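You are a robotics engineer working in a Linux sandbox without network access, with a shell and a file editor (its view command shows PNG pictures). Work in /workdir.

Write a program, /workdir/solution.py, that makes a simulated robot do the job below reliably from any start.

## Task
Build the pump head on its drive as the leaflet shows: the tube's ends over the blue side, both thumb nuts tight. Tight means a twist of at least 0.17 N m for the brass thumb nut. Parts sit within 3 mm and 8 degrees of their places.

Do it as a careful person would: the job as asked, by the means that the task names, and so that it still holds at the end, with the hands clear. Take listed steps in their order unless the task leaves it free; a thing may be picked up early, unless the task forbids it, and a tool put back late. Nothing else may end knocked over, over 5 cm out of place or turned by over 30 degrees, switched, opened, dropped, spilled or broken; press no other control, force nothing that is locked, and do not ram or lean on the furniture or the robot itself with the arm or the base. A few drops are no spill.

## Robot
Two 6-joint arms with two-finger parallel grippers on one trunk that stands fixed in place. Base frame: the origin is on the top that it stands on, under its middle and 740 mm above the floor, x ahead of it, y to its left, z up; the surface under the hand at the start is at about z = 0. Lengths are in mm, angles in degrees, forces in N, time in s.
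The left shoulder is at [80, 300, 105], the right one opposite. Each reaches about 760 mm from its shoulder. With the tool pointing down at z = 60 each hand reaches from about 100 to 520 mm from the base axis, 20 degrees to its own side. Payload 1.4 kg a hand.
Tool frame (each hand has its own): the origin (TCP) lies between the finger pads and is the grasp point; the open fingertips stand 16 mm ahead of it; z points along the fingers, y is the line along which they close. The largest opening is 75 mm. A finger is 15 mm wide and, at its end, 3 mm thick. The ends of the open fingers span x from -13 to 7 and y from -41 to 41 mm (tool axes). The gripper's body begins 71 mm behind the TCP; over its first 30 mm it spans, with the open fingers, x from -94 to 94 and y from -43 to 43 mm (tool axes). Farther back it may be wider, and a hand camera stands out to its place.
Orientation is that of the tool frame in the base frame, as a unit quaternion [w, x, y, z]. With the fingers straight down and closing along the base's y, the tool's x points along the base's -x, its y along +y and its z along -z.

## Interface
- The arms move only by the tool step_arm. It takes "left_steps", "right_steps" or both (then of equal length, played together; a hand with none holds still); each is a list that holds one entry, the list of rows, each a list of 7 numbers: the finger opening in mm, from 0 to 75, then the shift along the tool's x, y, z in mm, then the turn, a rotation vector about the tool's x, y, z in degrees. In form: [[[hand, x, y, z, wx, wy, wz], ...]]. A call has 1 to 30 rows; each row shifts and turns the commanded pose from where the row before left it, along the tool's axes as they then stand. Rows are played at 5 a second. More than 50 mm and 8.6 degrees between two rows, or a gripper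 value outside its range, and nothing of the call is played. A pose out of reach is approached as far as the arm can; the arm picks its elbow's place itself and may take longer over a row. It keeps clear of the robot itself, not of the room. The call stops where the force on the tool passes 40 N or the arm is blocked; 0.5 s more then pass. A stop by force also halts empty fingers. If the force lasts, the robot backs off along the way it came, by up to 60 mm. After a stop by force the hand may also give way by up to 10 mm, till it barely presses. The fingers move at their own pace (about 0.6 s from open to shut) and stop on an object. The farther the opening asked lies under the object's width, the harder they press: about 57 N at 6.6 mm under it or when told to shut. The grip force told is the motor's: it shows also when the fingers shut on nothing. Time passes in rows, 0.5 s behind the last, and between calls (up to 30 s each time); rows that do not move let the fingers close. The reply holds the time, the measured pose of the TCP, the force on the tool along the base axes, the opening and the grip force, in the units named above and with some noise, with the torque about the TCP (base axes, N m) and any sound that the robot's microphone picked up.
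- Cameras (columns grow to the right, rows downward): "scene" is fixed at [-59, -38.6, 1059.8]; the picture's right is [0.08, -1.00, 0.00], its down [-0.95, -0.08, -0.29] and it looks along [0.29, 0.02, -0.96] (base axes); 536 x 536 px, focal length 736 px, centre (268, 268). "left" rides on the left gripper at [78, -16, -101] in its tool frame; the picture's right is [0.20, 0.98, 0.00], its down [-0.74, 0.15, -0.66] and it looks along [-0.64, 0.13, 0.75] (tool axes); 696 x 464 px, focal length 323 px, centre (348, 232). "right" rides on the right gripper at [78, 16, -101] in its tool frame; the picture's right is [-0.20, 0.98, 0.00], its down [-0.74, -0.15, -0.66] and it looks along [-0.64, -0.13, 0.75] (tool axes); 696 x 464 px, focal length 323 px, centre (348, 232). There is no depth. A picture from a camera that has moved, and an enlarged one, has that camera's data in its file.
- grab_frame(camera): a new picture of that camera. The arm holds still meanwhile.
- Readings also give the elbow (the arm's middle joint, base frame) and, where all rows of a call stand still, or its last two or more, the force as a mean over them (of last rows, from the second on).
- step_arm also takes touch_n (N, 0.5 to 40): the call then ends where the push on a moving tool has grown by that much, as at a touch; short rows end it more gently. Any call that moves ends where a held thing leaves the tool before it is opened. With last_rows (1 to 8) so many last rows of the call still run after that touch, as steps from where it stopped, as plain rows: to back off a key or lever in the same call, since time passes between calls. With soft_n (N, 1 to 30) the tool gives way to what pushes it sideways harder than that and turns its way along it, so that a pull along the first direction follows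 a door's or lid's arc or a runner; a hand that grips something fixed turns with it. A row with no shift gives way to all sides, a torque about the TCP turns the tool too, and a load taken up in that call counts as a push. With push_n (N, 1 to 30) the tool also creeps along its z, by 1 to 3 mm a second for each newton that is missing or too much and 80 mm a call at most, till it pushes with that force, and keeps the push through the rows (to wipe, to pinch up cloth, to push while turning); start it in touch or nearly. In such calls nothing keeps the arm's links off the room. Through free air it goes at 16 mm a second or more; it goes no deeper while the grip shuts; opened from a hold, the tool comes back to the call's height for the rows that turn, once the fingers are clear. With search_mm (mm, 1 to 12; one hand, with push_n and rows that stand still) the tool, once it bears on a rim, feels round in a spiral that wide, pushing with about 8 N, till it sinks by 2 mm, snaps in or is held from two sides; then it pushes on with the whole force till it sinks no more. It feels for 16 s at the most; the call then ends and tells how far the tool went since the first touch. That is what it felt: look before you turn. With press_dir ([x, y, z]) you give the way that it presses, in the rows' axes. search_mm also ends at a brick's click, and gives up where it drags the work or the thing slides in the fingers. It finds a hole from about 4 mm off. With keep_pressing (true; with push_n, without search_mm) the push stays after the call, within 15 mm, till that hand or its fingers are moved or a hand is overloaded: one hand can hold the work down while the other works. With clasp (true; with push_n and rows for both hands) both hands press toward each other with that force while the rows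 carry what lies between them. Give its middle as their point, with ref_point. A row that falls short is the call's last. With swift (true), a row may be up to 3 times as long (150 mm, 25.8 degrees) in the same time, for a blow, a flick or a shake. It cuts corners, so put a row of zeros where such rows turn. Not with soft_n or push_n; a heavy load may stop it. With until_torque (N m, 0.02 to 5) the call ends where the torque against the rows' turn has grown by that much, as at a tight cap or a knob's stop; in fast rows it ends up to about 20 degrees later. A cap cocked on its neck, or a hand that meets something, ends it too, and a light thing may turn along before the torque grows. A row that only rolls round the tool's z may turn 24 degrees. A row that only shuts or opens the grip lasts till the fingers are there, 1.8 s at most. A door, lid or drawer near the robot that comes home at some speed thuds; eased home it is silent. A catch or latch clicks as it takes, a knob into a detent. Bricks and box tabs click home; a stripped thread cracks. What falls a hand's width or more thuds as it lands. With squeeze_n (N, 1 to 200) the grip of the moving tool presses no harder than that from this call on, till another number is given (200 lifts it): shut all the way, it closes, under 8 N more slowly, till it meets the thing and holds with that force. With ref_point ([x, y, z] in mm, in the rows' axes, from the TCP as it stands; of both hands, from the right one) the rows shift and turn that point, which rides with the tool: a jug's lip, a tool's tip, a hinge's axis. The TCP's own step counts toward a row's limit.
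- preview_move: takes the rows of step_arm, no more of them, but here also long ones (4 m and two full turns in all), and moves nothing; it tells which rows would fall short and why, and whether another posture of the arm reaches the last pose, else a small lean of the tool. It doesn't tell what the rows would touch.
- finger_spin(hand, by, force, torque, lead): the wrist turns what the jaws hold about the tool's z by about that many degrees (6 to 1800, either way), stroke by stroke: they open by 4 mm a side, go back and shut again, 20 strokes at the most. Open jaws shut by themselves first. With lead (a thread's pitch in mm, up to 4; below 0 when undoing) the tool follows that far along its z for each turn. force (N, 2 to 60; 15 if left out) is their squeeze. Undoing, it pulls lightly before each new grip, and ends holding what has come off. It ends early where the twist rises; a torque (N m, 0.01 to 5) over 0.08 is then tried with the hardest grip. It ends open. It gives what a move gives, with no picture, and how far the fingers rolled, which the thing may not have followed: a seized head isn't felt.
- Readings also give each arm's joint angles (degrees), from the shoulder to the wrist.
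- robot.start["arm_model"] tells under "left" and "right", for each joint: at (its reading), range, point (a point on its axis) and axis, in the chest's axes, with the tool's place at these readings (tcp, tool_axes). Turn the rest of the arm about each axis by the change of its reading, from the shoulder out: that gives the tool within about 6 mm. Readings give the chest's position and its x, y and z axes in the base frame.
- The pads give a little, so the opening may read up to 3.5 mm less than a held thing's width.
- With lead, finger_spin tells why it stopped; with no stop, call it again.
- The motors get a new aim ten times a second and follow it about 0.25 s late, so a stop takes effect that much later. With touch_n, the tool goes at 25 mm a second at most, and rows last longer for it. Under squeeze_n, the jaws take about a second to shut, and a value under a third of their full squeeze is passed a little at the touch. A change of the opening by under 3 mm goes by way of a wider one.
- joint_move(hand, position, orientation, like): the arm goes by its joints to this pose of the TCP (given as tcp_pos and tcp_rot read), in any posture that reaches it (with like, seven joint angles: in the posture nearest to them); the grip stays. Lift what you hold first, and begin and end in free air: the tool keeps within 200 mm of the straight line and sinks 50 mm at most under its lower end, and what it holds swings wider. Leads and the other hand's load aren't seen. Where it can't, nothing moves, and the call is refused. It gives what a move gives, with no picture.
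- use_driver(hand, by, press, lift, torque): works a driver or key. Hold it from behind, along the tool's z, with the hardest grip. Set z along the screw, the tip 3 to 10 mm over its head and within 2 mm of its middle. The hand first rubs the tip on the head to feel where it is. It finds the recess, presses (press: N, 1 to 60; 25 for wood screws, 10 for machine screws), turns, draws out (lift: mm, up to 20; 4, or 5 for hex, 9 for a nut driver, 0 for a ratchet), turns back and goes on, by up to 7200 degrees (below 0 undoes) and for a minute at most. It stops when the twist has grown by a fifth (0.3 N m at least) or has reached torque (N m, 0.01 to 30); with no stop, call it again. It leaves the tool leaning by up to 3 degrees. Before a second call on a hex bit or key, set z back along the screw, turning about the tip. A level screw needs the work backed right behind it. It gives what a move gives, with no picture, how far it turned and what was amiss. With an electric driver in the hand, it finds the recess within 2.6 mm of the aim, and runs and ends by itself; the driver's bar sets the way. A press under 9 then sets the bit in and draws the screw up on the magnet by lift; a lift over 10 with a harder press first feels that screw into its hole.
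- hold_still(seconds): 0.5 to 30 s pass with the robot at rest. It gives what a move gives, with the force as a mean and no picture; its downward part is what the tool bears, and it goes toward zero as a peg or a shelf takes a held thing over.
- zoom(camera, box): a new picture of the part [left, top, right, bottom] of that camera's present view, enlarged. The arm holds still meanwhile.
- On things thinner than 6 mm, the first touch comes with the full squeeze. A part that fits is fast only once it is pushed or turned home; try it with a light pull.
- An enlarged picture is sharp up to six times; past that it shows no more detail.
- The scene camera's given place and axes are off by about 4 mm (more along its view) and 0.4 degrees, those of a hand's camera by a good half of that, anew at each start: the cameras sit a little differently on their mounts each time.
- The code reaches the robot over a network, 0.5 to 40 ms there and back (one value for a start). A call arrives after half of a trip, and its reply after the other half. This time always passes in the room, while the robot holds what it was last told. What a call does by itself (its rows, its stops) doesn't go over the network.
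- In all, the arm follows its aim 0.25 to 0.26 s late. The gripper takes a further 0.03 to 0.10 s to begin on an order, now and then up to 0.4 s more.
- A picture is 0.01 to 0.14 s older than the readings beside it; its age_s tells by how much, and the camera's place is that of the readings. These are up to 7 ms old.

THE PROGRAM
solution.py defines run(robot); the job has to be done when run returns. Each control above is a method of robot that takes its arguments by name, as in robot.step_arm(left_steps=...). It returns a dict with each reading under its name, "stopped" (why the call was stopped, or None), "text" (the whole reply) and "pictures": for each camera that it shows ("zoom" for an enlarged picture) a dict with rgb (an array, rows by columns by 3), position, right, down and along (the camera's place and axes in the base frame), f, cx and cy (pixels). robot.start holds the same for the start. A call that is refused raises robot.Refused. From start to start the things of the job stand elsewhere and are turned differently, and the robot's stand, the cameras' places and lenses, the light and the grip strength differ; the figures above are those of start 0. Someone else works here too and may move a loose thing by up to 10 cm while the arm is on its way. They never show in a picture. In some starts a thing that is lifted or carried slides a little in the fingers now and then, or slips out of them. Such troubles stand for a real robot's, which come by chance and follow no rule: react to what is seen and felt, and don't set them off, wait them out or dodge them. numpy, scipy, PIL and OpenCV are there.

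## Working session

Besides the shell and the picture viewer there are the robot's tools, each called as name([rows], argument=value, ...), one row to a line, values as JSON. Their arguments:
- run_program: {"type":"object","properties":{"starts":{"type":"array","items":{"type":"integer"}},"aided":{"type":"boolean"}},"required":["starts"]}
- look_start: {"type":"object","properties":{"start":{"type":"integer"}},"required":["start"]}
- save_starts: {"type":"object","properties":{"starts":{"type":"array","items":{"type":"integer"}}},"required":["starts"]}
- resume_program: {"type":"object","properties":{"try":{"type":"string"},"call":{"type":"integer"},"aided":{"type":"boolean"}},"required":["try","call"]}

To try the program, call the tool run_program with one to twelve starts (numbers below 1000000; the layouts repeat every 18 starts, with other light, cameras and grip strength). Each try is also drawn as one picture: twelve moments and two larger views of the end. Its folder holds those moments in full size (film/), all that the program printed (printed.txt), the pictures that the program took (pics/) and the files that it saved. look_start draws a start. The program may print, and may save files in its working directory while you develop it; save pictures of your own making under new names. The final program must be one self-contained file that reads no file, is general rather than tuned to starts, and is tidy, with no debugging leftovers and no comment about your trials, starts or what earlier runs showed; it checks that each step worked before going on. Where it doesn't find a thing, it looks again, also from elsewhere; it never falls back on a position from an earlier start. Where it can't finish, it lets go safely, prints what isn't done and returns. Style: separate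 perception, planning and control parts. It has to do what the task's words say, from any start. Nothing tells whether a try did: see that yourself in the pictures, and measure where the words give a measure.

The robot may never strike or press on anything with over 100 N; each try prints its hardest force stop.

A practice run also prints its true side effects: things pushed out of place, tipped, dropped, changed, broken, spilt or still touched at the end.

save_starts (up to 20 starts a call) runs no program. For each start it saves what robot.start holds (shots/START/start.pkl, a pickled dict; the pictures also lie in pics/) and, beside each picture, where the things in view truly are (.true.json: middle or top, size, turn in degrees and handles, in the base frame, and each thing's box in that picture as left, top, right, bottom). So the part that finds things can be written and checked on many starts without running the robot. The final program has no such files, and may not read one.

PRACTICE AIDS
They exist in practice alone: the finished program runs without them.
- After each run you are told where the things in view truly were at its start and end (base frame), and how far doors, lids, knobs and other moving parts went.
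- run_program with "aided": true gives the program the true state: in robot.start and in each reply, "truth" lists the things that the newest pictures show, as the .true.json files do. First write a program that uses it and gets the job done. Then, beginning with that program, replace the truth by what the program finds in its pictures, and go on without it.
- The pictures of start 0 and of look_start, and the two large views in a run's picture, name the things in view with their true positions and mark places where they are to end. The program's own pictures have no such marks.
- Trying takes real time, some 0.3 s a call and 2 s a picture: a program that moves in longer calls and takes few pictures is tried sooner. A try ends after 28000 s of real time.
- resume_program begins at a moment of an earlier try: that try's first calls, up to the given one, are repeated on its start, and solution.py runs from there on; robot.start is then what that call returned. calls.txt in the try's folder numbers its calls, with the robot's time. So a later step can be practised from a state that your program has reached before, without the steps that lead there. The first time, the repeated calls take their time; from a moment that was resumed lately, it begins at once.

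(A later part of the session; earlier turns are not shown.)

View /workdir/runs/020_start0/film.png

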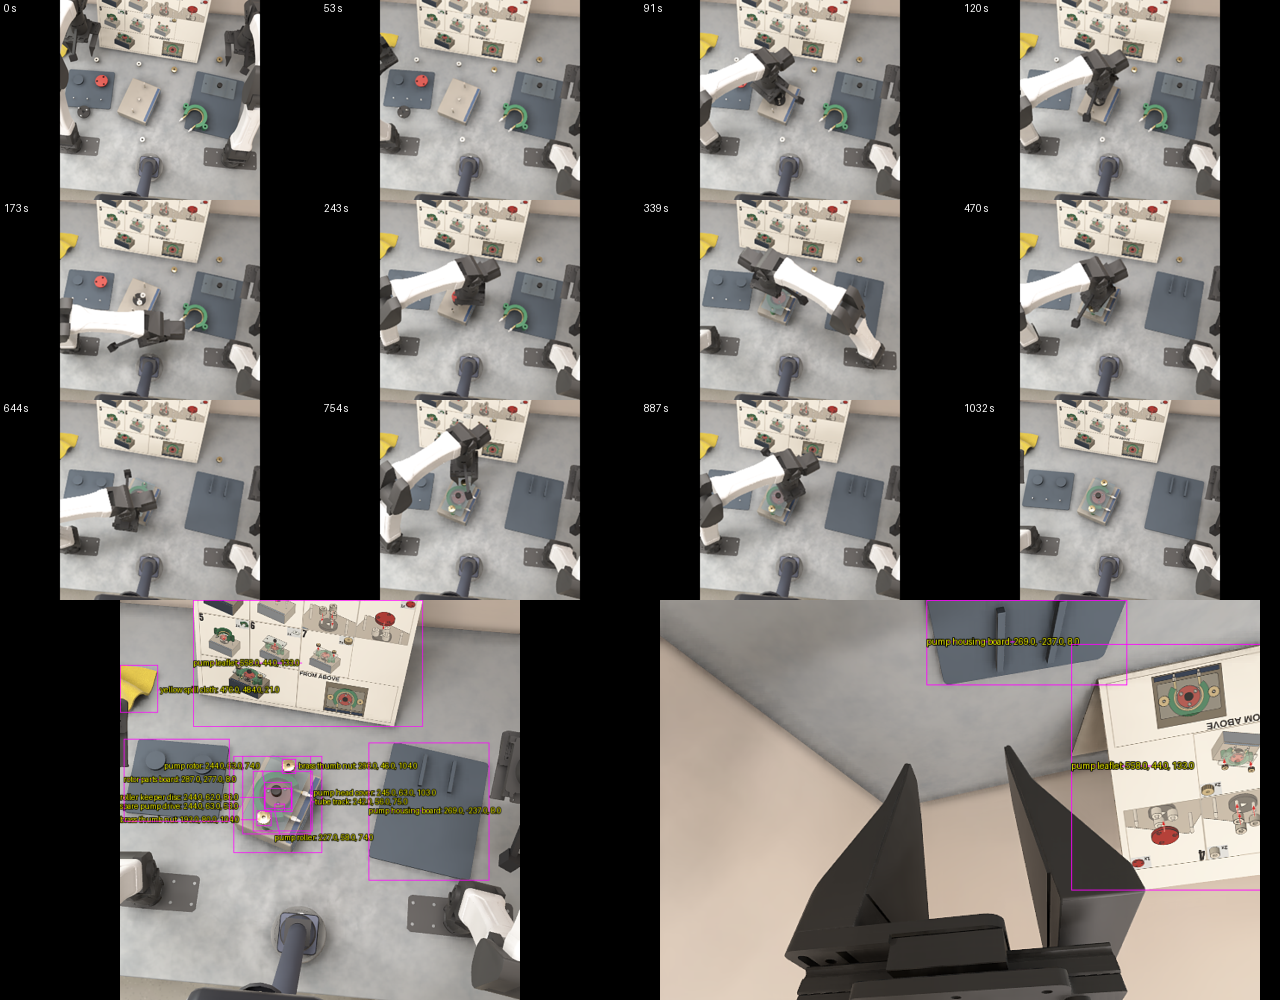

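```bash
cd /workdir; wc runs/020_start*/trace.txt; cat runs/020_start0/printed.txt; grep -v -E "choose|settle|refine|match|see_drive|examine" runs/020_start0/trace.txt | cut -c1-220 | head -150
```

```text
   747  10468  60232 runs/020_start0/trace.txt
   809  11209  64808 runs/020_start6/trace.txt
  1556  21677 125040 total
642 cpu 60 sim 1032.5
   0     0s  survey ()
   1     1s   l jump -> [ 0.17  0.15 -0.38  0.06 -0.23 -0.24]
   2     3s   r jump -> [ 0.43  0.29 -0.63  0.28  0.06  0.19]
   2     3s    search ((leaflet drive housing board rotor board track disc nut roller rotor cover) 7)
  12     3s     scan from [ -59.  -39. 1060.] cpu 19 (leaflet[557.1 46.9 1.5] y-95.6 t0.2 drive[243.3 66.4 -1.8] y-17.8 t0.3 rotor board[288.5 277.8 1.3] y-89.3 t0.2 track[203.4 -152.9 3.9] y-134.9 t1.0 disc[320.9 230.0 
  13    26s     r travel -> q [-10.  19.  69.  84.  90.  55.] at [ 416. -324.  181.]
  19    26s     scan from [ 386. -247.  274.] cpu 0 ()
  20    29s     r travel -> q [ -8. -28. 100.  82.  90.   0.] at [ 233. -324.  236.]
  21    31s     l travel -> q [-10.  20.  68.  85.  90.  55.] at [418. 327. 181.]
  27    31s     scan from [386. 247. 274.] cpu 2 ()
  28    35s     l travel -> q [-10.   1.  94.  86.  90.  54.] at [307. 309. 169.]
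  33    35s     scan from [289. 232. 266.] cpu 1 ()
  34    39s     l travel -> q [ -8. -28.  99.  83.  90.   0.] at [234. 325. 238.]
  35    42s     r travel -> q [-10.  -1.  96.  85.  90.  55.] at [ 305. -306.  166.]
  40    42s     scan from [ 287. -231.  264.] cpu 1 ()
  41    47s     r travel -> q [-10.  -0.  96.  85.  90. -54.] at [ 293. -377.  167.]
  46    47s     scan from [ 227. -418.  264.] cpu 1 ()
  47    51s     r travel -> q [ -8. -28. 100.  83.  90.   0.] at [ 233. -324.  236.]
  48    53s     l travel -> q [-10.  -0.  95.  85.  90. -55.] at [295. 377. 167.]
  53    53s     scan from [228. 421. 264.] cpu 1 ()
  53    53s  mount (seat[ 0.  0. 58.])
  53    53s    plan (seat[ 0.  0. 58.])
  53    53s    plan -> (left rotor[190.7 284.8 2.7] y81.8 t7.4 seat[ 0.  0. 58.]) cpu 30
  53    53s   l meet_drive ()
  54    58s     l travel -> q [52. 14. 80. 84. 89. -0.] at [242.  69. 164.]
  57    58s   l pick (rotor[190.7 284.8 2.7] y81.8 t7.4 seat[ 0.  0. 58.])
  58    61s     l travel -> q [  1. -30. 124.  77.  87.  26.] at [189. 285. 132.]
  60    61s     l see_loose -> rotor[185.1 289.4 2.7] y81.9 t7.7
  68    72s     l see_held -> hold [ 0.76 -0.01 17.3 ] axis [  0.62   0.57 -57.29] width 48.4
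  68    72s   l insert (seat[ 0.  0. 58.])
  68    72s     l enter (seat[ 0.  0. 58.])
  69    75s       l travel -> q [43.  3. 97. 77. 86. 98.] at [247.  68. 139.]
  71    75s       l see_held -> hold [ 0.75  0.04 17.38] axis [  0.63   0.35 -57.3 ] width 48.4
  71    75s       l see_work -> [3.0 3.3 64.0] y120.1 t0.4 lag [ 0.4   0.05 -0.61  0.83 -0.14  0.48] F [-0.2, 1.2, -1.3] T [-0.03, -0.03, 0.01]
  75    79s       l see_held -> hold [ 0.86 -0.03 17.22] axis [  0.63   0.53 -57.29] width 48.4
  75    79s       l see_work -> [-0.1 1.2 9.9] y119.6 t0.6 lag [ 0.26  0.48  0.33 -0.14  0.32  0.39] F [-0.1, 0.0, 0.4] T [-0.02, 0.03, 0.01]
  84    90s       l see_held -> hold [ 0.83 -0.02 17.26] axis [  0.63   0.6  -57.29] width 48.4
  84    90s       l see_work -> [-0.4 0.4 0.6] y120.4 t1.9 lag [ 0.26  0.85 -0.13  0.23  0.19 -0.03] F [0.7, 1.3, 2.5] T [-0.07, -0.08, 0.04]
  84    90s     l release ()
  89    94s     l see_mounted -> rotor[-0.7 0.4 57.3] y120.7 t0.3
  89    94s  mount (seat[ 0. 18.  8.])
  89    94s    plan (seat[ 0. 18.  8.])
  89    94s    plan -> (left roller[411.3 88.5 -0.4] y-0.0 t1.2 seat[ 0. 18.  8.]) cpu 33
  89    94s   l pick (roller[411.3 88.5 -0.4] y-0.0 t1.2 seat[ 0. 18.  8.])
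  90   100s     l travel -> q [ 36.  38.  65.  74.  85. -40.] at [412.  88.  65.]
  92   100s     l see_loose -> roller[415.5 97.0 -0.4] y-0.0 t0.8
 100   109s     l see_held -> hold [-1.01 -0.12 20.65] axis [ -0.06   0.03 -57.3 ] width 17.6
 100   109s   l insert (seat[ 0. 18.  8.])
 100   109s     l enter (seat[ 0. 18.  8.])
 101   113s       l travel -> q [51. 10. 87. 79. 85. 33.] at [225.  63. 148.]
 103   113s       l see_held -> hold [-0.83 -0.06 20.92] axis [ -2.99  -0.45 -57.22] width 17.6
 103   113s       l see_work -> [1.6 1.7 64.5] y-45.5 t2.6 lag [-0.01  0.61  0.11  0.08  0.17  0.41] F [1.8, -0.6, 1.3] T [-0.01, 0.01, -0.02]
 109   120s       l see_held -> hold [-0.92  0.05 21.02] axis [ -2.95  -0.71 -57.22] width 17.6
 109   120s       l see_work -> [0.3 -0.4 24.2] y-44.3 t0.3 lag [ 0.27  0.34 -0.12 -0.31  0.25  0.32] F [1.6, -0.2, 1.3] T [0.01, 0.03, -0.02]
 116   128s       l see_held -> hold [-0.46 -0.31 20.16] axis [ -2.29   1.44 -57.24] width 17.6
 116   128s       l see_work -> [0.6 1.0 15.9] y-45.6 t1.4 lag [ 0.34  0.58 -0.37  0.17  0.11  0.35] F [1.2, 1.1, -1.0] T [0.0, 0.02, 0.01]
 117   130s     l release ()
 122   134s     l see_mounted -> roller[-16.1 -10.1 66.4] y75.6 t0.6
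 122   134s  mount (seat[-16.  -9.   8.])
 122   134s    plan (seat[-16.  -9.   8.])
 122   134s    plan -> (left roller[415.4 266.5 -0.1] y-0.0 t1.4 seat[-16.  -9.   8.]) cpu 35
 122   134s   l pick (roller[415.4 266.5 -0.1] y-0.0 t1.4 seat[-16.  -9.   8.])
 123   137s     l travel -> q [ 1. 26. 85. 66. 86. 45.] at [416. 268.  63.]
 125   137s     l see_loose -> roller[409.0 278.8 -0.1] y0.0 t0.6
 132   146s     l see_held -> hold [-0.52 -0.06 18.47] axis [ -0.15   0.   -57.3 ] width 17.2
 132   146s   l insert (seat[-16.  -9.   8.])
 132   146s     l enter (seat[-16.  -9.   8.])
 133   150s       l travel -> q [54. 17. 78. 81. 86. -9.] at [255.  56. 147.]
 135   150s       l see_held -> hold [-0.41 -0.07 18.39] axis [ -0.22  -0.02 -57.3 ] width 17.2
 135   150s       l see_work -> [3.6 2.6 67.2] y149.2 t0.7 lag [ 0.17  0.79  0.15 -0.4   0.11 -0.11] F [0.3, -0.7, 1.2] T [-0.01, 0.04, 0.04]
 141   157s       l see_held -> hold [-0.25 -0.19 18.11] axis [ -0.21   0.23 -57.3 ] width 17.2
 141   157s       l see_work -> [-0.3 -0.2 28.5] y149.9 t1.0 lag [ 0.12  1.22 -0.43 -0.13  0.1   0.27] F [0.2, 1.2, 0.8] T [0.01, 0.01, -0.02]
 148   165s       l see_held -> hold [-0.15 -0.15 18.12] axis [ -0.46   0.12 -57.3 ] width 17.2
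 148   165s       l see_work -> [0.6 0.4 17.4] y149.9 t1.5 lag [ 0.34  1.07 -0.8   0.01  0.11  0.23] F [-0.9, 0.8, 0.2] T [-0.01, 0.02, 0.02]
 149   167s     l release ()
 154   171s     l see_mounted -> roller[15.5 -9.4 65.9] y-88.4 t0.5
 154   171s  mount (seat[16. -9.  8.])
 154   171s    plan (seat[16. -9.  8.])
 154   171s    plan -> (left roller[102.1 43.2 -0.7] y-0.0 t9.3 seat[16. -9.  8.]) cpu 37
 154   171s   l pick (roller[102.1 43.2 -0.7] y-0.0 t9.3 seat[16. -9.  8.])
 155   173s     l travel -> q [ 85.   8. 103.  69.  95.  19.] at [98. 43. 95.]
 157   173s     l see_loose -> roller[95.9 34.2 -0.8] y-0.1 t1.2
 167   186s     l see_held -> hold [-0.38 -0.06 21.05] axis [ -0.13   0.12 -57.3 ] width 17.6
 167   186s   l insert (seat[16. -9.  8.])
 167   186s     l enter (seat[16. -9.  8.])
 168   192s       l travel -> q [ 41.  -1. 100.  79.  87. 108.] at [247.  85. 144.]
 170   192s       l see_held -> hold [-0.89  0.12 22.36] axis [ -3.01  -0.07 -57.22] width 17.6
 170   192s       l see_work -> [4.6 0.3 57.1] y29.9 t1.8 lag [-0.05  0.11 -0.22 -0.35 -0.4   0.84] F [-2.2, 0.6, -0.7] T [0.04, -0.03, -0.02]
 176   199s       l see_held -> hold [-0.44 -0.11 21.03] axis [  0.03   0.3  -57.3 ] width 17.6
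 176   199s       l see_work -> [-1.0 -1.5 28.8] y30.5 t3.4 lag [ 0.21  0.69  0.09 -0.19  0.01  0.23] F [0.1, 0.0, -0.2] T [0.01, 0.02, 0.01]
 182   205s       l see_held -> hold [-0.26 -0.11 20.95] axis [ -0.3    0.17 -57.3 ] width 17.6
 182   205s       l see_work -> [-0.1 0.3 15.0] y29.9 t2.6 lag [ 0.26  0.55  0.01 -0.22  0.08  0.42] F [0.7, 0.7, -0.3] T [-0.02, 0.0, 0.02]
 183   207s     l release ()
 188   211s     l see_mounted -> roller[0.3 17.5 65.9] y150.3 t0.5
 188   211s  mount (seat[ 0  0 24])
 188   211s    plan (seat[ 0  0 24])
 188   211s    plan -> (left disc[320.9 230.0 15.7] y10.6 t0.2 seat[ 0  0 24]) cpu 39
 188   211s   l pick (disc[320.9 230.0 15.7] y10.6 t0.2 seat[ 0  0 24])
 189   216s     l travel -> q [ 21.   7. 109.  61.  87. -34.] at [324. 230.  70.]
 191   216s     l see_loose -> disc[316.3 240.9 15.7] y9.8 t0.9
 200   227s     l see_held -> hold [-0.21  0.03 17.39] axis [  0.11   0.11 -57.3 ] width 48.4
 200   227s   l insert (seat[ 0  0 24])
 200   227s     l enter (seat[ 0  0 24])
 201   230s       l travel -> q [ 56.  11.  86.  79.  86. -27.] at [244.  68. 145.]
 203   230s       l see_held -> hold [-0.37  0.08 17.73] axis [  0.11   0.21 -57.3 ] width 48.4
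 203   230s       l see_work -> [6.4 -1.5 50.3] y-120.3 t2.3 lag [ 0.09  0.97 -0.22  0.08 -0.01  0.5 ] F [0.8, -1.6, 0.3] T [0.06, 0.01, -0.04]
 208   235s       l see_held -> hold [-0.25  0.01 17.48] axis [  0.15   0.26 -57.3 ] width 48.4
 208   235s       l see_work -> [-1.7 1.7 7.7] y-120.2 t1.3 lag [ 0.44  0.48  0.32 -0.33  0.32  0.44] F [-0.9, 1.7, -0.5] T [0.02, -0.01, 0.0]
 217   246s       l see_held -> hold [-0.21 -0.01 17.39] axis [  0.06   0.3  -57.3 ] width 48.4
 217   246s       l see_work -> [-0.1 0.3 1.5] y-119.7 t2.7 lag [ 0.23  1.08 -0.35  0.06  0.1   0.08] F [-0.4, 0.2, 1.4] T [-0.03, -0.01, 0.01]
 218   247s     l release ()
 223   251s     l see_mounted -> disc[0.3 -0.8 81.6] y0.2 t0.6
 223   251s  mount (seat[ 0.  0. 58.])
 223   251s    plan (seat[ 0.  0. 58.])
 223   251s    plan -> (left track[203.4 -152.9 3.9] y-134.9 t1.0 seat[ 0.  0. 58.]) cpu 41
 223   251s   l pick (track[203.4 -152.9 3.9] y-134.9 t1.0 seat[ 0.  0. 58.])
 224   254s     l travel -> q [ 69.  47.  25.  83.  83. -12.] at [ 242. -147.  167.]
 226   254s     l see_loose -> track[210.7 -157.1 3.9] y-134.7 t2.2
 236   268s     l see_held -> hold [  9.57 -38.97  45.69] axis [-15.3    0.93 -55.21] width 12.1
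 236   268s   l insert (seat[ 0.  0. 58.])
 236   268s     l enter (seat[ 0.  0. 58.])
 237   274s       l travel -> q [ 52.  -2.  95.  84. 102.  86.] at [221.  96. 169.]
 239   274s       l see_held -> hold [ 10.04 -38.71  45.12] axis [-15.58   0.82 -55.14] width 12.1
 239   274s       l see_work -> [-0.0 -2.4 65.0] y-0.6 t0.5 lag [-0.06 -0.45 -0.01  0.11  0.41  0.46] F [2.0, -1.7, 0.8] T [0.02, 0.03, -0.01]
 245   280s       l see_held -> hold [  9.81 -38.96  44.89] axis [-15.23   1.15 -55.23] width 12.1
 245   280s       l see_work -> [-1.5 2.8 47.9] y0.3 t0.2 lag [ 0.4   0.7   0.09 -1.21  0.73  0.64] F [-1.6, 1.2, 2.1] T [-0.08, 0.04, 0.04]
 254   291s       l see_held -> hold [  9.86 -38.97  44.84] axis [-15.36   1.26 -55.19] width 12.1
 254   291s       l see_work -> [-0.1 0.2 36.5] y0.1 t0.9 lag [ 0.32  0.46 -0.61 -0.19  0.43  0.45] F [-1.0, 0.8, -2.0] T [0.03, 0.03, -0.03]
 255   294s     l release ()
 260   298s     l see_mounted -> track[-0.4 -0.3 58.4] y0.0 t0.3
 260   298s  mount (seat[ 0.  0. 92.])
 260   298s    plan (seat[ 0.  0. 92.])
 260   298s    plan -> (right cover[341.7 -246.4 4.0] y80.6 t1.1 seat[ 0.  0. 92.]) cpu 42
 261   300s   l travel -> q [ -8. -28.  99.  82.  90.   0.] at [230. 341. 234.]
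 261   300s   r meet_drive ()
 262   304s     r travel -> q [64. 32. 52. 84. 90.  0.] at [240.  62. 166.]
 265   304s   r pick (cover[341.7 -246.4 4.0] y80.6 t1.1 seat[ 0.  0. 92.])
 266   307s     r travel -> q [ 13.   3. 114.  52.  97.  23.] at [ 339. -243.   69.]
 268   307s     r see_loose -> cover[339.4 -250.1 6.1] y80.7 t0.3
 277   317s     r see_held -> hold [ 4.02  0.09 26.9 ] axis [ -9.98  -0.16 -56.42] width 18.5
 277   317s   r insert (seat[ 0.  0. 92.])
 277   317s     r enter (seat[ 0.  0. 92.])
 278   321s       r travel -> q [65. 32. 54. 81. 92. -4.] at [242.  65. 156.]
 280   321s       r see_held -> hold [ 4.02  0.07 26.95] axis [ -9.97  -0.18 -56.43] width 18.5
 280   321s       r see_work -> [-1.5 -1.0 38.6] y179.7 t0.3 lag [-0.16  0.64  0.15 -0.29 -0.22 -0.36] F [0.0, -0.4, -0.2] T [-0.06, 0.0, -0.02]
 286   328s       r see_held -> hold [ 4.02  0.07 26.91] axis [ -9.96  -0.14 -56.43] width 18.5
 286   328s       r see_work -> [-0.8 -3.3 16.5] y180.0 t0.5 lag [ 0.04  0.63 -0.49 -0.12 -0.07  0.08] F [-1.2, -2.0, -1.9] T [0.02, -0.02, 0.0]
 296   341s       r see_held -> hold [ 4.02  0.06 26.94] axis [ -9.96  -0.09 -56.43] width 18.5
 296   341s       r see_work -> [0.4 0.4 4.8] y179.8 t1.7 lag [ 0.19  0.82 -0.31  0.05  0.19  0.07] F [0.4, -0.4, 0.3] T [0.03, -0.01, 0.01]
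 297   342s     r release ()
```

```bash
cd /workdir && grep -v -E "choose|settle|refine|match|see_drive|examine|see_held" runs/020_start0/trace.txt | cut -c1-200 | sed -n '122,400p'; ls -la --time-style=full-iso runs/020_start0 runs/020_start6 | cut -c30-; for d in runs/018* runs/019*; do ls -la --time-style=full-iso $d | awk '{print $7}' | sort | sed -n '2p;$p' | cut -c1-8 | tr '\n' ' '; tail -1 $d/calls.txt; done
```

```text
 297   342s     r release ()
 302   346s     r see_mounted -> cover[0.2 0.2 91.9] y179.9 t0.1
 302   346s  fasten (seat[-54.   0.  97.])
 302   346s    plan (seat[-54.   0.  97.])
 302   346s    plan -> (left nut[399.4 -59.5 -0.6] y5.7 t1.1 seat[-54.   0.  97.]) cpu 45
 303   350s   r travel -> q [ -8. -28. 100.  82.  90.  -1.] at [ 232. -323.  238.]
 303   350s   l pick (nut[399.4 -59.5 -0.6] y5.7 t1.1 seat[-54.   0.  97.])
 304   355s     l travel -> q [ 52.  53.  39.  83.  87. -87.] at [402. -58.  61.]
 306   355s     l see_loose -> nut[407.3 -58.3 -0.6] y5.6 t1.3
 316   369s   l start_nut (seat[-54.   0.  97.])
 316   369s     l enter (seat[-54.   0.  97.])
 317   374s       l travel -> q [ 50.  -1. 100.  78.  85.  60.] at [192.  85. 147.]
 319   374s       l see_work -> [-3.2 3.2 34.4] y172.1 t0.4 lag [ 0.15  1.03  0.2  -0.59 -0.01  0.37] F [-0.5, -0.8, 0.6] T [-0.01, 0.01, 0.04]
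 325   381s       l see_work -> [0.9 3.2 8.8] y172.9 t0.6 lag [ 0.89  0.42  0.45 -1.06  0.18  0.33] F [0.5, 1.8, 2.5] T [0.01, -0.01, -0.01]
 331   388s       l see_work -> [0.3 0.3 6.0] y171.3 t0.1 lag [ 0.5   1.99  0.44 -0.74  0.13  0.69] F [-1.5, 4.5, 3.5] T [-0.66, -0.09, 0.02]
 333   395s       turned [   1.7    -2.16 -149.13] width 23.8 F [-0.3, -2.1, 6.8] T [0.11, 0.1, 0.06]
 336   402s     l twist -> 21 rows (35, 0.15) -> None
 337   404s   l tighten (nut[192.7 82.9 101.4] y153.5 t0.3 seat[-54.   0.  97.])
 338   406s     l travel -> q [56.  4. 94. 80. 86. 28.] at [191.  86. 153.]
 344   412s     l see_mounted -> nut[-53.6 0.3 102.1] y164.1 t0.3
 347   421s       turned [  -0.02   -0.59 -149.42] width 24.0 F [0.4, -0.3, 1.2] T [-0.12, 0.04, 0.03]
 350   428s     l twist -> 21 rows (35, 0.15) -> None
 354   439s       turned [  -0.25    0.19 -149.42] width 24.0 F [-0.6, -1.3, -0.3] T [0.04, 0.04, 0.03]
 357   446s     l twist -> 21 rows (35, 0.15) -> None
 361   458s       turned [  -0.93    0.19 -149.5 ] width 24.0 F [-1.2, -0.7, 0.3] T [-0.17, -0.04, 0.06]
 364   465s     l twist -> 21 rows (35, 0.15) -> None
 367   466s     l see_mounted -> nut[-53.3 0.3 100.8] y164.8 t0.3
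 370   477s       turned [   0.43   -0.61 -149.62] width 24.0 F [-0.8, 0.0, 2.4] T [-0.19, 0.03, 0.07]
 373   484s     l twist -> 21 rows (35, 0.15) -> None
 377   494s       turned [  -0.23    0.   -149.75] width 24.0 F [0.8, -1.1, -0.7] T [-0.27, -0.02, 0.01]
 380   501s     l twist -> 21 rows (35, 0.15) -> None
 384   511s       turned [  -0.1    -0.17 -149.4 ] width 24.0 F [-0.4, -1.5, 1.1] T [-0.25, -0.07, 0.06]
 387   518s     l twist -> 21 rows (35, 0.15) -> None
 391   521s     l see_mounted -> nut[-53.5 0.2 99.5] y164.8 t0.3
 394   531s       turned [   0.06    0.02 -149.39] width 24.0 F [1.0, -2.1, 3.0] T [0.02, 0.13, 0.06]
 397   538s     l twist -> 21 rows (35, 0.15) -> None
 401   548s       turned [   0.     -0.   -149.39] width 24.0 F [-0.4, -0.2, 1.4] T [-0.28, -0.05, 0.03]
 404   555s     l twist -> 21 rows (35, 0.15) -> None
 408   566s       turned [  -0.16    0.26 -149.52] width 24.0 F [0.5, -1.0, 1.0] T [-0.25, -0.08, 0.09]
 411   573s     l twist -> 21 rows (35, 0.15) -> None
 415   576s     l see_mounted -> nut[-53.4 0.2 98.3] y166.1 t0.3
 418   585s       turned [   0.6     0.11 -149.37] width 24.0 F [0.1, -1.9, 2.4] T [-0.12, 0.01, 0.0]
 421   592s     l twist -> 21 rows (35, 0.15) -> None
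 425   604s       turned [  -0.31   -0.24 -149.29] width 24.0 F [-0.5, -0.9, 1.9] T [-0.24, -0.05, 0.04]
 428   611s     l twist -> 21 rows (35, 0.15) -> None
 432   623s       turned [   0.18   -0.26 -149.16] width 24.0 F [0.2, -1.1, 0.3] T [-0.22, -0.06, 0.07]
 435   630s     l twist -> 21 rows (35, 0.15) -> None
 439   633s     l see_mounted -> nut[-53.3 0.2 97.0] y167.6 t0.3
 442   644s       turned [  -0.15   -0.26 -149.16] width 24.0 F [0.4, -3.1, 0.9] T [0.2, 0.04, 0.06]
 445   652s     l twist -> 21 rows (35, 0.15) -> None
 449   661s     !! stopped step_arm stopped in row 11 (left hand): the torque grew by the amount asked; the commanded pose is now the measured one
 449   661s       turned [  0.03  -0.84 -75.71] width 24.0 F [1.3, 0.3, 0.8] T [0.12, 0.25, -0.06]
 452   666s     l twist -> 21 rows (35, 0.15) -> stopped in row 11 (left hand): the torque grew by the amount asked; the commanded pose is now the measured one
 455   667s     l see_mounted -> nut[-53.2 0.2 96.6] y158.3 t0.2
 458   675s     !! stopped step_arm stopped in row 8 (left hand): the torque grew by the amount asked; the commanded pose is now the measured one
 458   675s       turned [ -1.05   0.33 -16.39] width 23.3 F [0.3, -0.3, 0.2] T [-0.05, 0.2, -0.04]
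 461   679s     l twist -> 21 rows (200, 0.27) -> stopped in row 8 (left hand): the torque grew by the amount asked; the commanded pose is now the measured one
 464   681s     l see_mounted -> nut[-53.1 0.2 96.4] y160.5 t0.4
 466   684s     !! stopped step_arm stopped in row 3 (left hand): the torque grew by the amount asked; the commanded pose is now the measured one
 466   684s       turned [-0.13 -0.03 -1.3 ] width 23.8 F [-1.0, 0.8, -2.0] T [0.07, 0.0, -0.09]
 469   686s     l twist -> 21 rows (200, 0.27) -> stopped in row 3 (left hand): the torque grew by the amount asked; the commanded pose is now the measured one
 471   686s     l see_mounted -> nut[-53.2 0.2 96.3] y158.9 t0.3
 472   689s  fasten (seat[54.  0. 97.])
 472   689s    plan (seat[54.  0. 97.])
 472   689s    plan -> (right nut[460.3 -245.1 -0.2] y-6.0 t0.8 seat[54.  0. 97.]) cpu 54
 473   691s   l travel -> q [ -8. -28. 100.  82.  90.   0.] at [228. 342. 232.]
 473   691s   r pick (nut[460.3 -245.1 -0.2] y-6.0 t0.8 seat[54.  0. 97.])
 474   694s     r travel -> q [ 9. 27. 85. 56. 94.  7.] at [ 452. -247.   59.]
 476   694s     r see_loose -> nut[462.8 -251.7 -0.2] y-6.0 t0.5
 486   706s   r start_nut (seat[54.  0. 97.])
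 486   706s     r enter (seat[54.  0. 97.])
 487   712s       r travel -> q [ 59.  33.  54.  84.  84. -58.] at [296.  46. 149.]
 489   712s       r see_work -> [0.3 -1.9 30.4] y127.0 t1.4 lag [ 0.12  0.61 -0.86  0.37 -0.31 -0.38] F [-3.9, -4.3, -3.1] T [0.0, -0.04, -0.04]
 495   718s       r see_work -> [-0.4 -0.2 6.8] y127.6 t0.2 lag [-0.08 -0.3  -0.51  0.49 -0.16  0.04] F [-0.7, -0.8, -1.4] T [0.0, -0.03, -0.01]
 504   730s       r see_work -> [-0.2 0.1 5.5] y127.2 t0.0 lag [ 0.09  1.36 -0.41 -0.41 -0.1   0.03] F [-2.3, -3.0, 1.7] T [0.07, -0.08, -0.01]
 506   736s       turned [   1.35   -0.35 -148.65] width 23.3 F [1.5, 1.3, 5.3] T [-0.34, 0.16, 0.05]
 509   743s     r twist -> 21 rows (35, 0.15) -> None
 511   749s   r travel -> q [ -8. -28. 100.  82.  90.  -1.] at [ 232. -323.  239.]
 511   749s   l tighten (nut[294.9 49.8 100.4] y109.4 t0.3 seat[54.  0. 97.])
 512   752s     l travel -> q [43. 21. 72. 84. 86. 51.] at [293.  52. 152.]
 518   757s     l see_mounted -> nut[54.7 0.4 101.9] y122.3 t0.1
 521   768s       turned [  -0.04    1.29 -150.13] width 23.5 F [2.9, -3.6, 2.0] T [0.15, 0.1, 0.09]
 524   774s     l twist -> 21 rows (35, 0.15) -> None
 528   786s       turned [  -0.21    0.56 -149.92] width 23.5 F [0.3, -1.1, 2.8] T [-0.09, -0.11, 0.03]
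 531   793s     l twist -> 21 rows (35, 0.15) -> None
 534   803s       turned [   0.17    0.2  -149.43] width 23.5 F [0.8, -2.6, 3.0] T [0.07, 0.08, 0.04]
 537   810s     l twist -> 21 rows (35, 0.15) -> None
 540   812s     l see_mounted -> nut[54.9 0.5 100.4] y106.6 t0.1
 542   820s       turned [  -0.22    0.45 -149.54] width 23.5 F [0.9, -1.4, 4.1] T [-0.02, 0.04, 0.04]
 545   827s     l twist -> 21 rows (35, 0.15) -> None
 549   839s       turned [  -0.01    1.18 -149.54] width 23.5 F [0.9, -1.4, 1.6] T [0.01, -0.07, 0.02]
 552   846s     l twist -> 21 rows (35, 0.15) -> None
 555   855s       turned [   0.16    0.24 -149.56] width 23.5 F [1.0, -1.4, 3.2] T [-0.13, 0.02, 0.06]
 558   862s     l twist -> 21 rows (35, 0.15) -> None
 561   864s     l see_mounted -> nut[54.8 0.4 99.2] y107.1 t0.3
 563   870s       turned [   0.17    0.9  -149.54] width 23.5 F [1.9, -2.1, 3.0] T [-0.09, -0.01, 0.06]
 566   877s     l twist -> 21 rows (35, 0.15) -> None
 569   887s       turned [   0.46    1.28 -149.43] width 23.5 F [0.9, -0.9, 1.5] T [-0.09, -0.05, 0.05]
 572   894s     l twist -> 21 rows (35, 0.15) -> None
 575   904s       turned [  -0.04    1.05 -149.9 ] width 23.5 F [-0.5, 0.3, 1.3] T [-0.14, -0.04, 0.02]
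 578   911s     l twist -> 21 rows (35, 0.15) -> None
 582   914s     l see_mounted -> nut[54.8 0.4 98.0] y107.4 t0.2
 585   925s       turned [  -0.28    1.02 -150.35] width 23.5 F [1.6, -2.3, 1.5] T [0.12, 0.12, 0.06]
 588   932s     l twist -> 21 rows (35, 0.15) -> None
 592   944s       turned [  -0.31    0.69 -149.89] width 23.5 F [2.5, -1.9, 3.0] T [0.07, 0.18, 0.05]
 595   951s     l twist -> 21 rows (35, 0.15) -> None
 599   962s       turned [  -0.38    0.74 -149.76] width 23.5 F [2.5, -3.3, 4.9] T [0.02, 0.03, 0.06]
 602   969s     l twist -> 21 rows (35, 0.15) -> None
 606   972s     l see_mounted -> nut[54.8 0.4 96.7] y107.1 t0.1
 609   983s       turned [  -0.67    1.2  -150.22] width 23.5 F [1.7, -3.0, 2.3] T [0.1, 0.18, 0.05]
 612   990s     l twist -> 21 rows (35, 0.15) -> None
 616   999s     !! stopped step_arm stopped in row 11 (left hand): the torque grew by the amount asked; the commanded pose is now the measured one
 616   999s       turned [ -0.12   0.9  -73.31] width 23.5 F [0.6, -0.3, 0.6] T [0.0, 0.26, -0.04]
 619  1004s     l twist -> 21 rows (35, 0.15) -> stopped in row 11 (left hand): the torque grew by the amount asked; the commanded pose is now the measured one
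 623  1007s     l see_mounted -> nut[54.8 0.4 96.2] y99.7 t0.3
 626  1015s     !! stopped step_arm stopped in row 8 (left hand): the torque grew by the amount asked; the commanded pose is now the measured one
 626  1015s       turned [ -0.32   0.4  -16.52] width 23.8 F [0.4, 0.6, 0.3] T [-0.28, 0.01, 0.02]
 629  1019s     l twist -> 21 rows (200, 0.27) -> stopped in row 8 (left hand): the torque grew by the amount asked; the commanded pose is now the measured one
 633  1022s     l see_mounted -> nut[54.7 0.6 96.2] y101.5 t0.3
 635  1025s     !! stopped step_arm stopped in row 3 (left hand): the torque grew by the amount asked; the commanded pose is now the measured one
 635  1025s       turned [-0.03  0.23 -2.98] width 23.3 F [0.4, -0.1, 0.3] T [-0.03, 0.03, -0.03]
 638  1028s     l twist -> 21 rows (200, 0.27) -> stopped in row 3 (left hand): the torque grew by the amount asked; the commanded pose is now the measured one
 640  1028s     l see_mounted -> nut[54.7 0.4 96.2] y98.5 t0.2
 641  1030s  withdraw ()
 642  1032s   l travel -> q [ -8. -27.  99.  83.  90.   1.] at [229. 337. 238.]
 642  1032s cpu 60 sim 1032.5


4096 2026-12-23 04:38:20.533144949 +0000 .
4096 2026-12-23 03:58:31.945057648 +0000 ..
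2653 1970-01-01 00:00:00.000000000 +0000 calls.txt
4096 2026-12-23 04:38:20.481144947 +0000 film
7316 1970-01-01 00:00:00.000000000 +0000 film.png
2125 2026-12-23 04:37:47.125143728 +0000 fits.pkl
6384 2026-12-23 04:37:43.475515604 +0000 pics
  22 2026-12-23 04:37:47.125143728 +0000 printed.txt
2341 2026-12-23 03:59:03.641058806 +0000 scan12.jpg
8524 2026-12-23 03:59:03.644172206 +0000 scan12.pkl
1853 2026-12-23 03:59:28.203137923 +0000 scan19.jpg
1296 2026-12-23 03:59:28.205963232 +0000 scan19.pkl
6450 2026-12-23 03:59:41.111947283 +0000 scan27.jpg
1296 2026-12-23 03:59:41.115081993 +0000 scan27.pkl
5342 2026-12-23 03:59:50.489060519 +0000 scan33.jpg
1296 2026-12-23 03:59:50.492332474 +0000 scan33.pkl
6742 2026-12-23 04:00:03.121123611 +0000 scan40.jpg
1296 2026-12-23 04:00:03.123895611 +0000 scan40.pkl
7997 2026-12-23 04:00:14.815841584 +0000 scan46.jpg
1296 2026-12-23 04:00:14.818629464 +0000 scan46.pkl
8040 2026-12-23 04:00:27.041061854 +0000 scan53.jpg
1296 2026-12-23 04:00:27.043366055 +0000 scan53.pkl
3003 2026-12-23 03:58:31.429057629 +0000 solution.py
0232 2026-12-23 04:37:47.128769366 +0000 trace.txt



4096 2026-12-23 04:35:46.689139326 +0000 .
4096 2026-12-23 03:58:31.945057648 +0000 ..
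3164 1970-01-01 00:00:00.000000000 +0000 calls.txt
4096 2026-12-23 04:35:46.481139318 +0000 film
3333 1970-01-01 00:00:00.000000000 +0000 film.png
3839 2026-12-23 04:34:26.153136382 +0000 fits.pkl
0480 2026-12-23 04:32:42.467277855 +0000 pics
1056 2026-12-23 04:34:26.153136382 +0000 printed.txt
1354 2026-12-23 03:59:09.481059020 +0000 scan12.jpg
8524 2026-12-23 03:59:09.486781338 +0000 scan12.pkl
8409 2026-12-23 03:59:40.905080046 +0000 scan19.jpg
1304 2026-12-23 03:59:40.908044665 +0000 scan19.pkl
7385 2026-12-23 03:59:57.651172417 +0000 scan27.jpg
1304 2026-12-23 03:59:57.654131617 +0000 scan27.pkl
3003 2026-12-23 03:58:31.949799576 +0000 solution.py
4808 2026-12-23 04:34:26.156658705 +0000 trace.txt
00:00:00 03:58:31 33 14.8 s step_arm
00:00:00 03:58:31 33 14.2 s step_arm
00:00:00 03:58:31 33 15.1 s step_arm
00:00:00 03:58:31 33 14.9 s step_arm
00:00:00 03:58:31 33 14.6 s step_arm
00:00:00 03:58:31 33 14.1 s step_arm
00:00:00 03:58:31 33 14.9 s step_arm
00:00:00 03:58:31 33 14.4 s step_arm
00:00:00 03:58:31 33 14.4 s step_arm
00:00:00 03:58:31 38 14.7 s step_arm
00:00:00 03:58:31 38 15.5 s step_arm
00:00:00 03:58:31 38 14.2 s step_arm
00:00:00 03:58:31 38 14.5 s step_arm
00:00:00 03:58:31 38 15.8 s step_arm
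00:00:00 03:58:31 38 14.3 s step_arm
00:00:00 03:58:31 38 15.4 s step_arm
00:00:00 03:58:31 38 14.5 s step_arm
00:00:00 03:58:31 38 15.3 s step_arm
```

```bash
cd /workdir && ls -la --time-style=full-iso runs/020_start0/pics/*.png | awk '{print $7, $9}' | sed 's/\.[0-9]* runs.*pics\// /' | awk 'NR%8==0'; ls runs/020_start0/pics/*.png | wc -l; sed -n '330,365p' runs/020_start0/calls.txt; for s in 18 22 26; do ls -la --time-style=full-iso runs/018_start$s/pics | awk '{print $7}' | sort | sed -n '$p'; done;  ls -la --time-style=full-iso runs/018_start*/solution.py | head -1; ls -la --time-style=full-iso runs/01[89]_start*/printed.txt | awk '{print $7,$9}'
```

```text
00:00:00 007_zoom.png
00:00:00 017_zoom.png
00:00:00 028_zoom.png
00:00:00 040_zoom.png
00:00:00 050_zoom.png
00:00:00 062_zoom.png
00:00:00 084_zoom.png
00:00:00 113_zoom.png
00:00:00 138_zoom.png
00:00:00 160_zoom.png
00:00:00 189_zoom.png
00:00:00 212_zoom.png
00:00:00 234_zoom.png
00:00:00 264_zoom.png
00:00:00 290_zoom.png
00:00:00 311_zoom.png
00:00:00 338_left.png
00:00:00 365_zoom.png
00:00:00 431_zoom.png
00:00:00 510_zoom.png
00:00:00 535_zoom.png
00:00:00 588_zoom.png
00:00:00 675_zoom.png
189
330 387.5 s zoom
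331 387.6 s zoom
332 388.6 s step_arm
333 394.9 s step_arm
334 395.9 s step_arm
335 397.0 s step_arm
336 401.9 s step_arm
337 403.7 s step_arm
338 406.2 s step_arm
339 406.2 s zoom
340 408.6 s step_arm
341 410.2 s step_arm
342 411.7 s step_arm
343 411.7 s zoom
344 411.8 s zoom
345 413.4 s step_arm
346 415.1 s step_arm
347 421.1 s step_arm
348 422.0 s step_arm
349 423.1 s step_arm
350 428.1 s step_arm
351 429.6 s step_arm
352 431.2 s step_arm
353 433.1 s step_arm
354 439.4 s step_arm
355 440.4 s step_arm
356 441.5 s step_arm
357 446.4 s step_arm
358 448.0 s step_arm
359 449.5 s step_arm
360 451.2 s step_arm
361 457.6 s step_arm
362 458.5 s step_arm
363 459.6 s step_arm
364 464.6 s step_arm
365 466.1 s step_arm
02:46:43.864900191
02:47:06.244901009
02:47:09.616901132
-rw-r--r-- 1 agent agent 70006 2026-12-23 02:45:40.794867357 +0000 runs/018_start18/solution.py
02:46:35.440899883 runs/018_start18/printed.txt
02:46:32.318606336 runs/018_start19/printed.txt
02:46:34.690660894 runs/018_start20/printed.txt
02:46:35.790895019 runs/018_start21/printed.txt
02:46:58.648900731 runs/018_start22/printed.txt
02:47:01.516924885 runs/018_start23/printed.txt
02:47:04.792900956 runs/018_start24/printed.txt
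02:47:23.245468630 runs/018_start25/printed.txt
02:47:01.866762924 runs/018_start26/printed.txt
02:54:08.894187802 runs/019_start27/printed.txt
02:54:14.433043012 runs/019_start28/printed.txt
02:54:35.072917413 runs/019_start29/printed.txt
02:54:10.688916522 runs/019_start30/printed.txt
02:54:37.611596680 runs/019_start31/printed.txt
02:54:52.100918036 runs/019_start32/printed.txt
02:54:12.234802023 runs/019_start33/printed.txt
02:54:33.028917339 runs/019_start34/printed.txt
02:54:34.976917410 runs/019_start35/printed.txt
```

```bash
cd /workdir && grep -v -E "choose|see_drive|examine|see_held" runs/020_start6/trace.txt | cut -c1-200 | awk '$1>=150 && $1<=215'; tail -22 runs/020_start6/trace.txt | cut -c1-200 | head -10;  grep -E "twist|see_mounted|tighten|turned" runs/020_start6/trace.txt | tail -20 | cut -c1-200
```

```text
 153   205s       r settle -> miss [-1.34 -2.03 -0.88] rot [-0.37 -0.23  0.2 ]
 154   205s         refine drive s0.87 v0.6 pic154 moved [-0.5  0.3  0.9 -0.1  0.1  0. ]
 155   205s         refine roller s0.77 v0.6 pic155 moved [-1.7 -1.3  1.  -0.1  0.7  0. ]
 155   205s         refine rotor s0.84 v0.7 pic155 moved [-0.   0.2  0.   0.   0.  -1.3]
 155   205s       r see_work -> [4.4 0.8 26.2] y136.4 t0.5 lag [ 0.02  0.55  0.06 -0.32  0.05  0.32] F [-0.8, -0.4, -0.9] T [-0.02, 0.02, -0.03]
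 161   215s       r settle -> miss [-1.14 -0.17 -1.21] rot [ 0.54  0.42 -0.04]
 163   216s         refine drive s0.92 v0.5 pic163 moved [ 0.3 -0.2 -0.9  0.1 -0.1 -0.1]
 164   216s         refine roller s0.69 v0.6 pic164 moved [-0.4 -0.3  0.1  0.9  1.5  0. ]
 164   216s         match roller s0.70 v0.6 pic164 moved [-0.4 -0.4  0.2  0.8  1.   0. ]
 164   216s         refine rotor s0.87 v0.7 pic164 moved [-0.1 -0.1  0.   0.   0.  -0. ]
 164   216s       r see_work -> [1.1 -1.2 25.5] y135.1 t1.8 lag [ 0.1   1.41  0.65 -0.63  0.01  0.  ] F [-0.4, -1.7, 1.7] T [-0.01, 0.01, -0.02]
 168   222s       r settle -> miss [ 0.44 -0.28 -1.05] rot [ 0.   -0.05 -0.09]
 169   222s         refine drive s0.89 v0.5 pic169 moved [-0.5  0.5  0.1  0.   0.6 -0.2]
 170   222s         refine roller s0.65 v0.6 pic170 moved [ 0.6  0.5 -0.3 -0.6 -0.6 -0. ]
 170   222s         match roller s0.69 v0.7 pic170 moved [-1.1 -0.8  0.7 -0.   0.2 -0. ]
 170   222s         refine rotor s0.85 v0.7 pic170 moved [-1.   0.1  0.   0.  -0.   0.1]
 170   222s       r see_work -> [1.9 -0.6 26.3] y135.0 t0.7 lag [ 0.06  0.76  0.34 -0.07  0.29  0.26] F [-0.8, -2.1, 0.5] T [-0.03, 0.03, -0.03]
 176   232s       r settle -> miss [ 1.2  -0.08 -0.81] rot [-0.06  0.65 -0.17]
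 178   234s         refine drive s0.93 v0.5 pic178 moved [ 0.3  0.  -0.3  0.1 -0.6  0.2]
 179   234s         refine roller s0.68 v0.6 pic179 moved [ 1.2  0.8 -0.7  0.2 -0.3 -0. ]
 179   234s         match roller s0.68 v0.6 pic179 moved [ 2.   1.5 -1.4 -0.3  0.1 -0. ]
 179   234s         refine rotor s0.90 v0.7 pic179 moved [ 0.8 -0.1 -0.   0.   0.  -0.1]
 179   234s       r see_work -> [-2.0 0.2 25.5] y134.9 t0.3 lag [-0.16  1.59  1.24 -1.25  0.19  0.17] F [-0.8, -3.3, 3.8] T [-0.05, 0.04, -0.01]
 183   240s       r settle -> miss [ 0.05  1.15 -0.83] rot [-0.09 -0.44 -0.07]
 184   240s         refine drive s0.92 v0.5 pic184 moved [ 0.5 -0.   0.6 -0.2  0.1  0.1]
 185   240s         refine roller s0.65 v0.6 pic185 moved [-0.1  0.  -0.1 -0.2  0.6  0. ]
 185   240s         match roller s0.70 v0.7 pic185 moved [-0.6 -0.4  0.3  0.   0.4  0. ]
 185   240s         refine rotor s0.89 v0.7 pic185 moved [ 0.2 -0.   0.   0.   0.  -0. ]
 185   240s       r see_work -> [-0.3 -1.3 25.8] y134.8 t0.0 lag [ 0.06  0.36  0.98  0.14 -0.13  0.09] F [-0.2, 0.1, 2.6] T [0.01, 0.0, 0.0]
 191   249s       r settle -> miss [ 0.15  0.66 -0.99] rot [-0.21 -0.03 -0.24]
 193   251s         refine drive s0.93 v0.5 pic193 moved [-0.3  0.3 -0.6  0.1 -0.1 -0.1]
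 194   251s         refine roller s0.67 v0.7 pic194 moved [ 0.3  0.3 -0.1 -0.7 -0.8 -0. ]
 194   251s         match roller s0.68 v0.6 pic194 moved [ 1.3  1.1 -0.8 -0.9 -1.1 -0. ]
 194   251s         refine rotor s0.89 v0.7 pic194 moved [ 0.1 -0.   0.   0.   0.  -0.1]
 194   251s       r see_work -> [-1.6 -0.3 24.9] y134.8 t1.6 lag [ 0.04  2.    1.07  0.85 -0.26 -0.1 ] F [0.1, -0.7, 5.0] T [-0.01, 0.02, -0.01]
 195   252s       SETBACK in enter the roller does not go onto its seat
 195   252s  recover ()
 195   252s   l get_clear ()
 197   254s   r get_clear ()
 200   257s   r put_down (spot[125.0 -15.0 0.0] y0.0 t0.0)
 201   261s     r travel -> q [ 75. -11. 133.  29.  85.   2.] at [124. -16.  51.]
 203   264s     r release ()
 206   268s  mount (seat[-16.  -9.   8.])
 206   268s    plan (seat[-16.  -9.   8.])
 206   268s    plan -> (right roller[125.0 -15.0 0.0] y30.0 t0.0 seat[-16.  -9.   8.]) cpu 42
 206   268s   r pick (roller[125.0 -15.0 0.0] y30.0 t0.0 seat[-16.  -9.   8.])
 207   270s     r travel -> q [ 75.   3. 116.  49.  84.   1.] at [124. -17.  58.]
 208   270s       match roller s0.95 v1.0 pic208 moved [-0.1  0.7  7.6 -1.5  0.8  0. ]
 209   270s       refine roller s0.98 v1.0 pic209 moved [ 0.2  0.2 -0.3  0.8 -0.1 -0. ]
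 209   270s       match housing board s0.74 v0.1 pic208 moved [ 1.6 -2.5 -0.   0.  -0.1 -0.4]
 209   270s     r see_loose -> roller[125.3 -12.2 0.0] y30.0 t1.0
 211   273s     r settle -> miss [-1.2  -0.66 -0.61] rot [-0.31 -0.09  0.22]
 212   273s       refine roller s0.93 v1.0 pic212 moved [-0.9  0.9 -0.5  0.1 -0.4 -0. ]
 214   276s     r settle -> miss [0.71 0.13 0.84] rot [-0.13 -0.02  0.09]
  File "solution.py", line 2083, in g
    try: r=f(s,*a,**k)
           ~^^^^^^^^^^
  File "solution.py", line 1771, in twist
    stopped = arm.play(rows[1:] + rows[-1:], until_torque=torque)
  File "solution.py", line 2106, in _playing
    q=s.joints;r=_play(s,rows,*a,**k)
                 ~~~~~^^^^^^^^^^^^^^^
  File "solution.py", line 1362, in play
    if self.read(self.robot.step_arm(**{self.hand + "_steps": [rows]}, **options)):
 607   884s     l see_mounted -> nut[53.5 -0.3 101.5] y-169.4 t0.4
 610   892s       turned [   2.29    2.54 -148.86] width 23.7 F [2.2, 0.2, -0.7] T [-0.19, -0.03, 0.05]
 613   900s     l twist -> 21 rows (35, 0.15) -> None
 617   912s       turned [   3.45    0.66 -148.79] width 23.7 F [1.9, -0.6, 1.0] T [-0.21, -0.01, 0.07]
 620   919s     l twist -> 21 rows (35, 0.15) -> None
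 623   927s       turned [   1.66    2.2  -148.63] width 23.7 F [1.3, -0.7, 0.0] T [-0.09, -0.05, 0.04]
 626   934s     l twist -> 21 rows (35, 0.15) -> None
 629   935s     l see_mounted -> nut[53.5 -0.3 100.2] y-170.6 t0.4
 631   943s       turned [   1.81    1.2  -148.76] width 23.7 F [0.8, 1.3, 0.1] T [-0.37, -0.02, 0.01]
 634   950s     l twist -> 21 rows (35, 0.15) -> None
 637   960s       turned [   1.81    1.81 -148.4 ] width 23.7 F [0.6, 0.7, 0.8] T [-0.28, -0.01, 0.03]
 640   967s     l twist -> 21 rows (35, 0.15) -> None
 644   978s       turned [   1.5     2.51 -148.73] width 23.7 F [2.2, 0.0, -2.0] T [-0.11, 0.06, 0.06]
 647   985s     l twist -> 21 rows (35, 0.15) -> None
 651   988s     l see_mounted -> nut[53.5 -0.3 99.1] y-168.2 t0.3
 653   996s       turned [   0.95    2.26 -148.85] width 23.7 F [1.6, -0.1, -1.5] T [0.06, -0.05, 0.04]
 656  1003s     l twist -> 21 rows (35, 0.15) -> None
 660  1014s       turned [   1.02    2.61 -148.98] width 23.8 F [1.9, -0.7, -1.4] T [-0.3, -0.05, 0.02]
 663  1022s     l twist -> 21 rows (35, 0.15) -> None
  File "solution.py", line 1771, in twist
```

```bash
cd /workdir && export OMP_NUM_THREADS=1 && grep -E "see_held|pick|roller s" runs/020_start6/trace.txt | cut -c1-200 | awk '$1>=135 && $1<=165' ; python3 tmp/fits.py 020_start6 155,164,179,194
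```

```text
 137   186s         refine roller s0.61 v0.6 pic137 moved [ 0.   0.1 -0.1  0.   0.3 -0. ]
 137   186s         match roller s0.69 v0.7 pic137 moved [-1.2 -0.9  0.7  0.2  0.4 -0. ]
 137   186s       r see_held -> hold [ 8.14  1.35 13.51] axis [-25.63  -2.58 -51.19] width 17.2
 143   192s         refine roller s0.65 v0.6 pic143 moved [ 1.4  0.8 -0.6 -1.2 -2.3 -0. ]
 143   192s         match roller s0.65 v0.6 pic143 moved [ 2.6  1.9 -1.4 -1.  -2.6 -0. ]
 143   192s       r see_held -> hold [ 7.04  0.47 14.75] axis [-25.17  -0.09 -51.47] width 17.2
 149   198s         refine roller s0.65 v0.6 pic149 moved [ 0.1  0.3 -0.2  0.3  0.3  0. ]
 149   198s         match roller s0.71 v0.6 pic149 moved [ 1.4  1.4 -1.   0.4 -0.3 -0. ]
 149   198s       r see_held -> hold [ 5.6   0.3  16.55] axis [-24.77  -0.11 -51.67] width 17.2
 155   205s         refine roller s0.77 v0.6 pic155 moved [-1.7 -1.3  1.  -0.1  0.7  0. ]
 155   205s       r see_held -> hold [ 7.08  0.79 14.68] axis [-25.21  -0.57 -51.46] width 17.2
 164   216s         refine roller s0.69 v0.6 pic164 moved [-0.4 -0.3  0.1  0.9  1.5  0. ]
 164   216s         match roller s0.70 v0.6 pic164 moved [-0.4 -0.4  0.2  0.8  1.   0. ]
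 164   216s       r see_held -> hold [ 7.48  1.07 14.24] axis [-25.19  -1.84 -51.43] width 17.2
```

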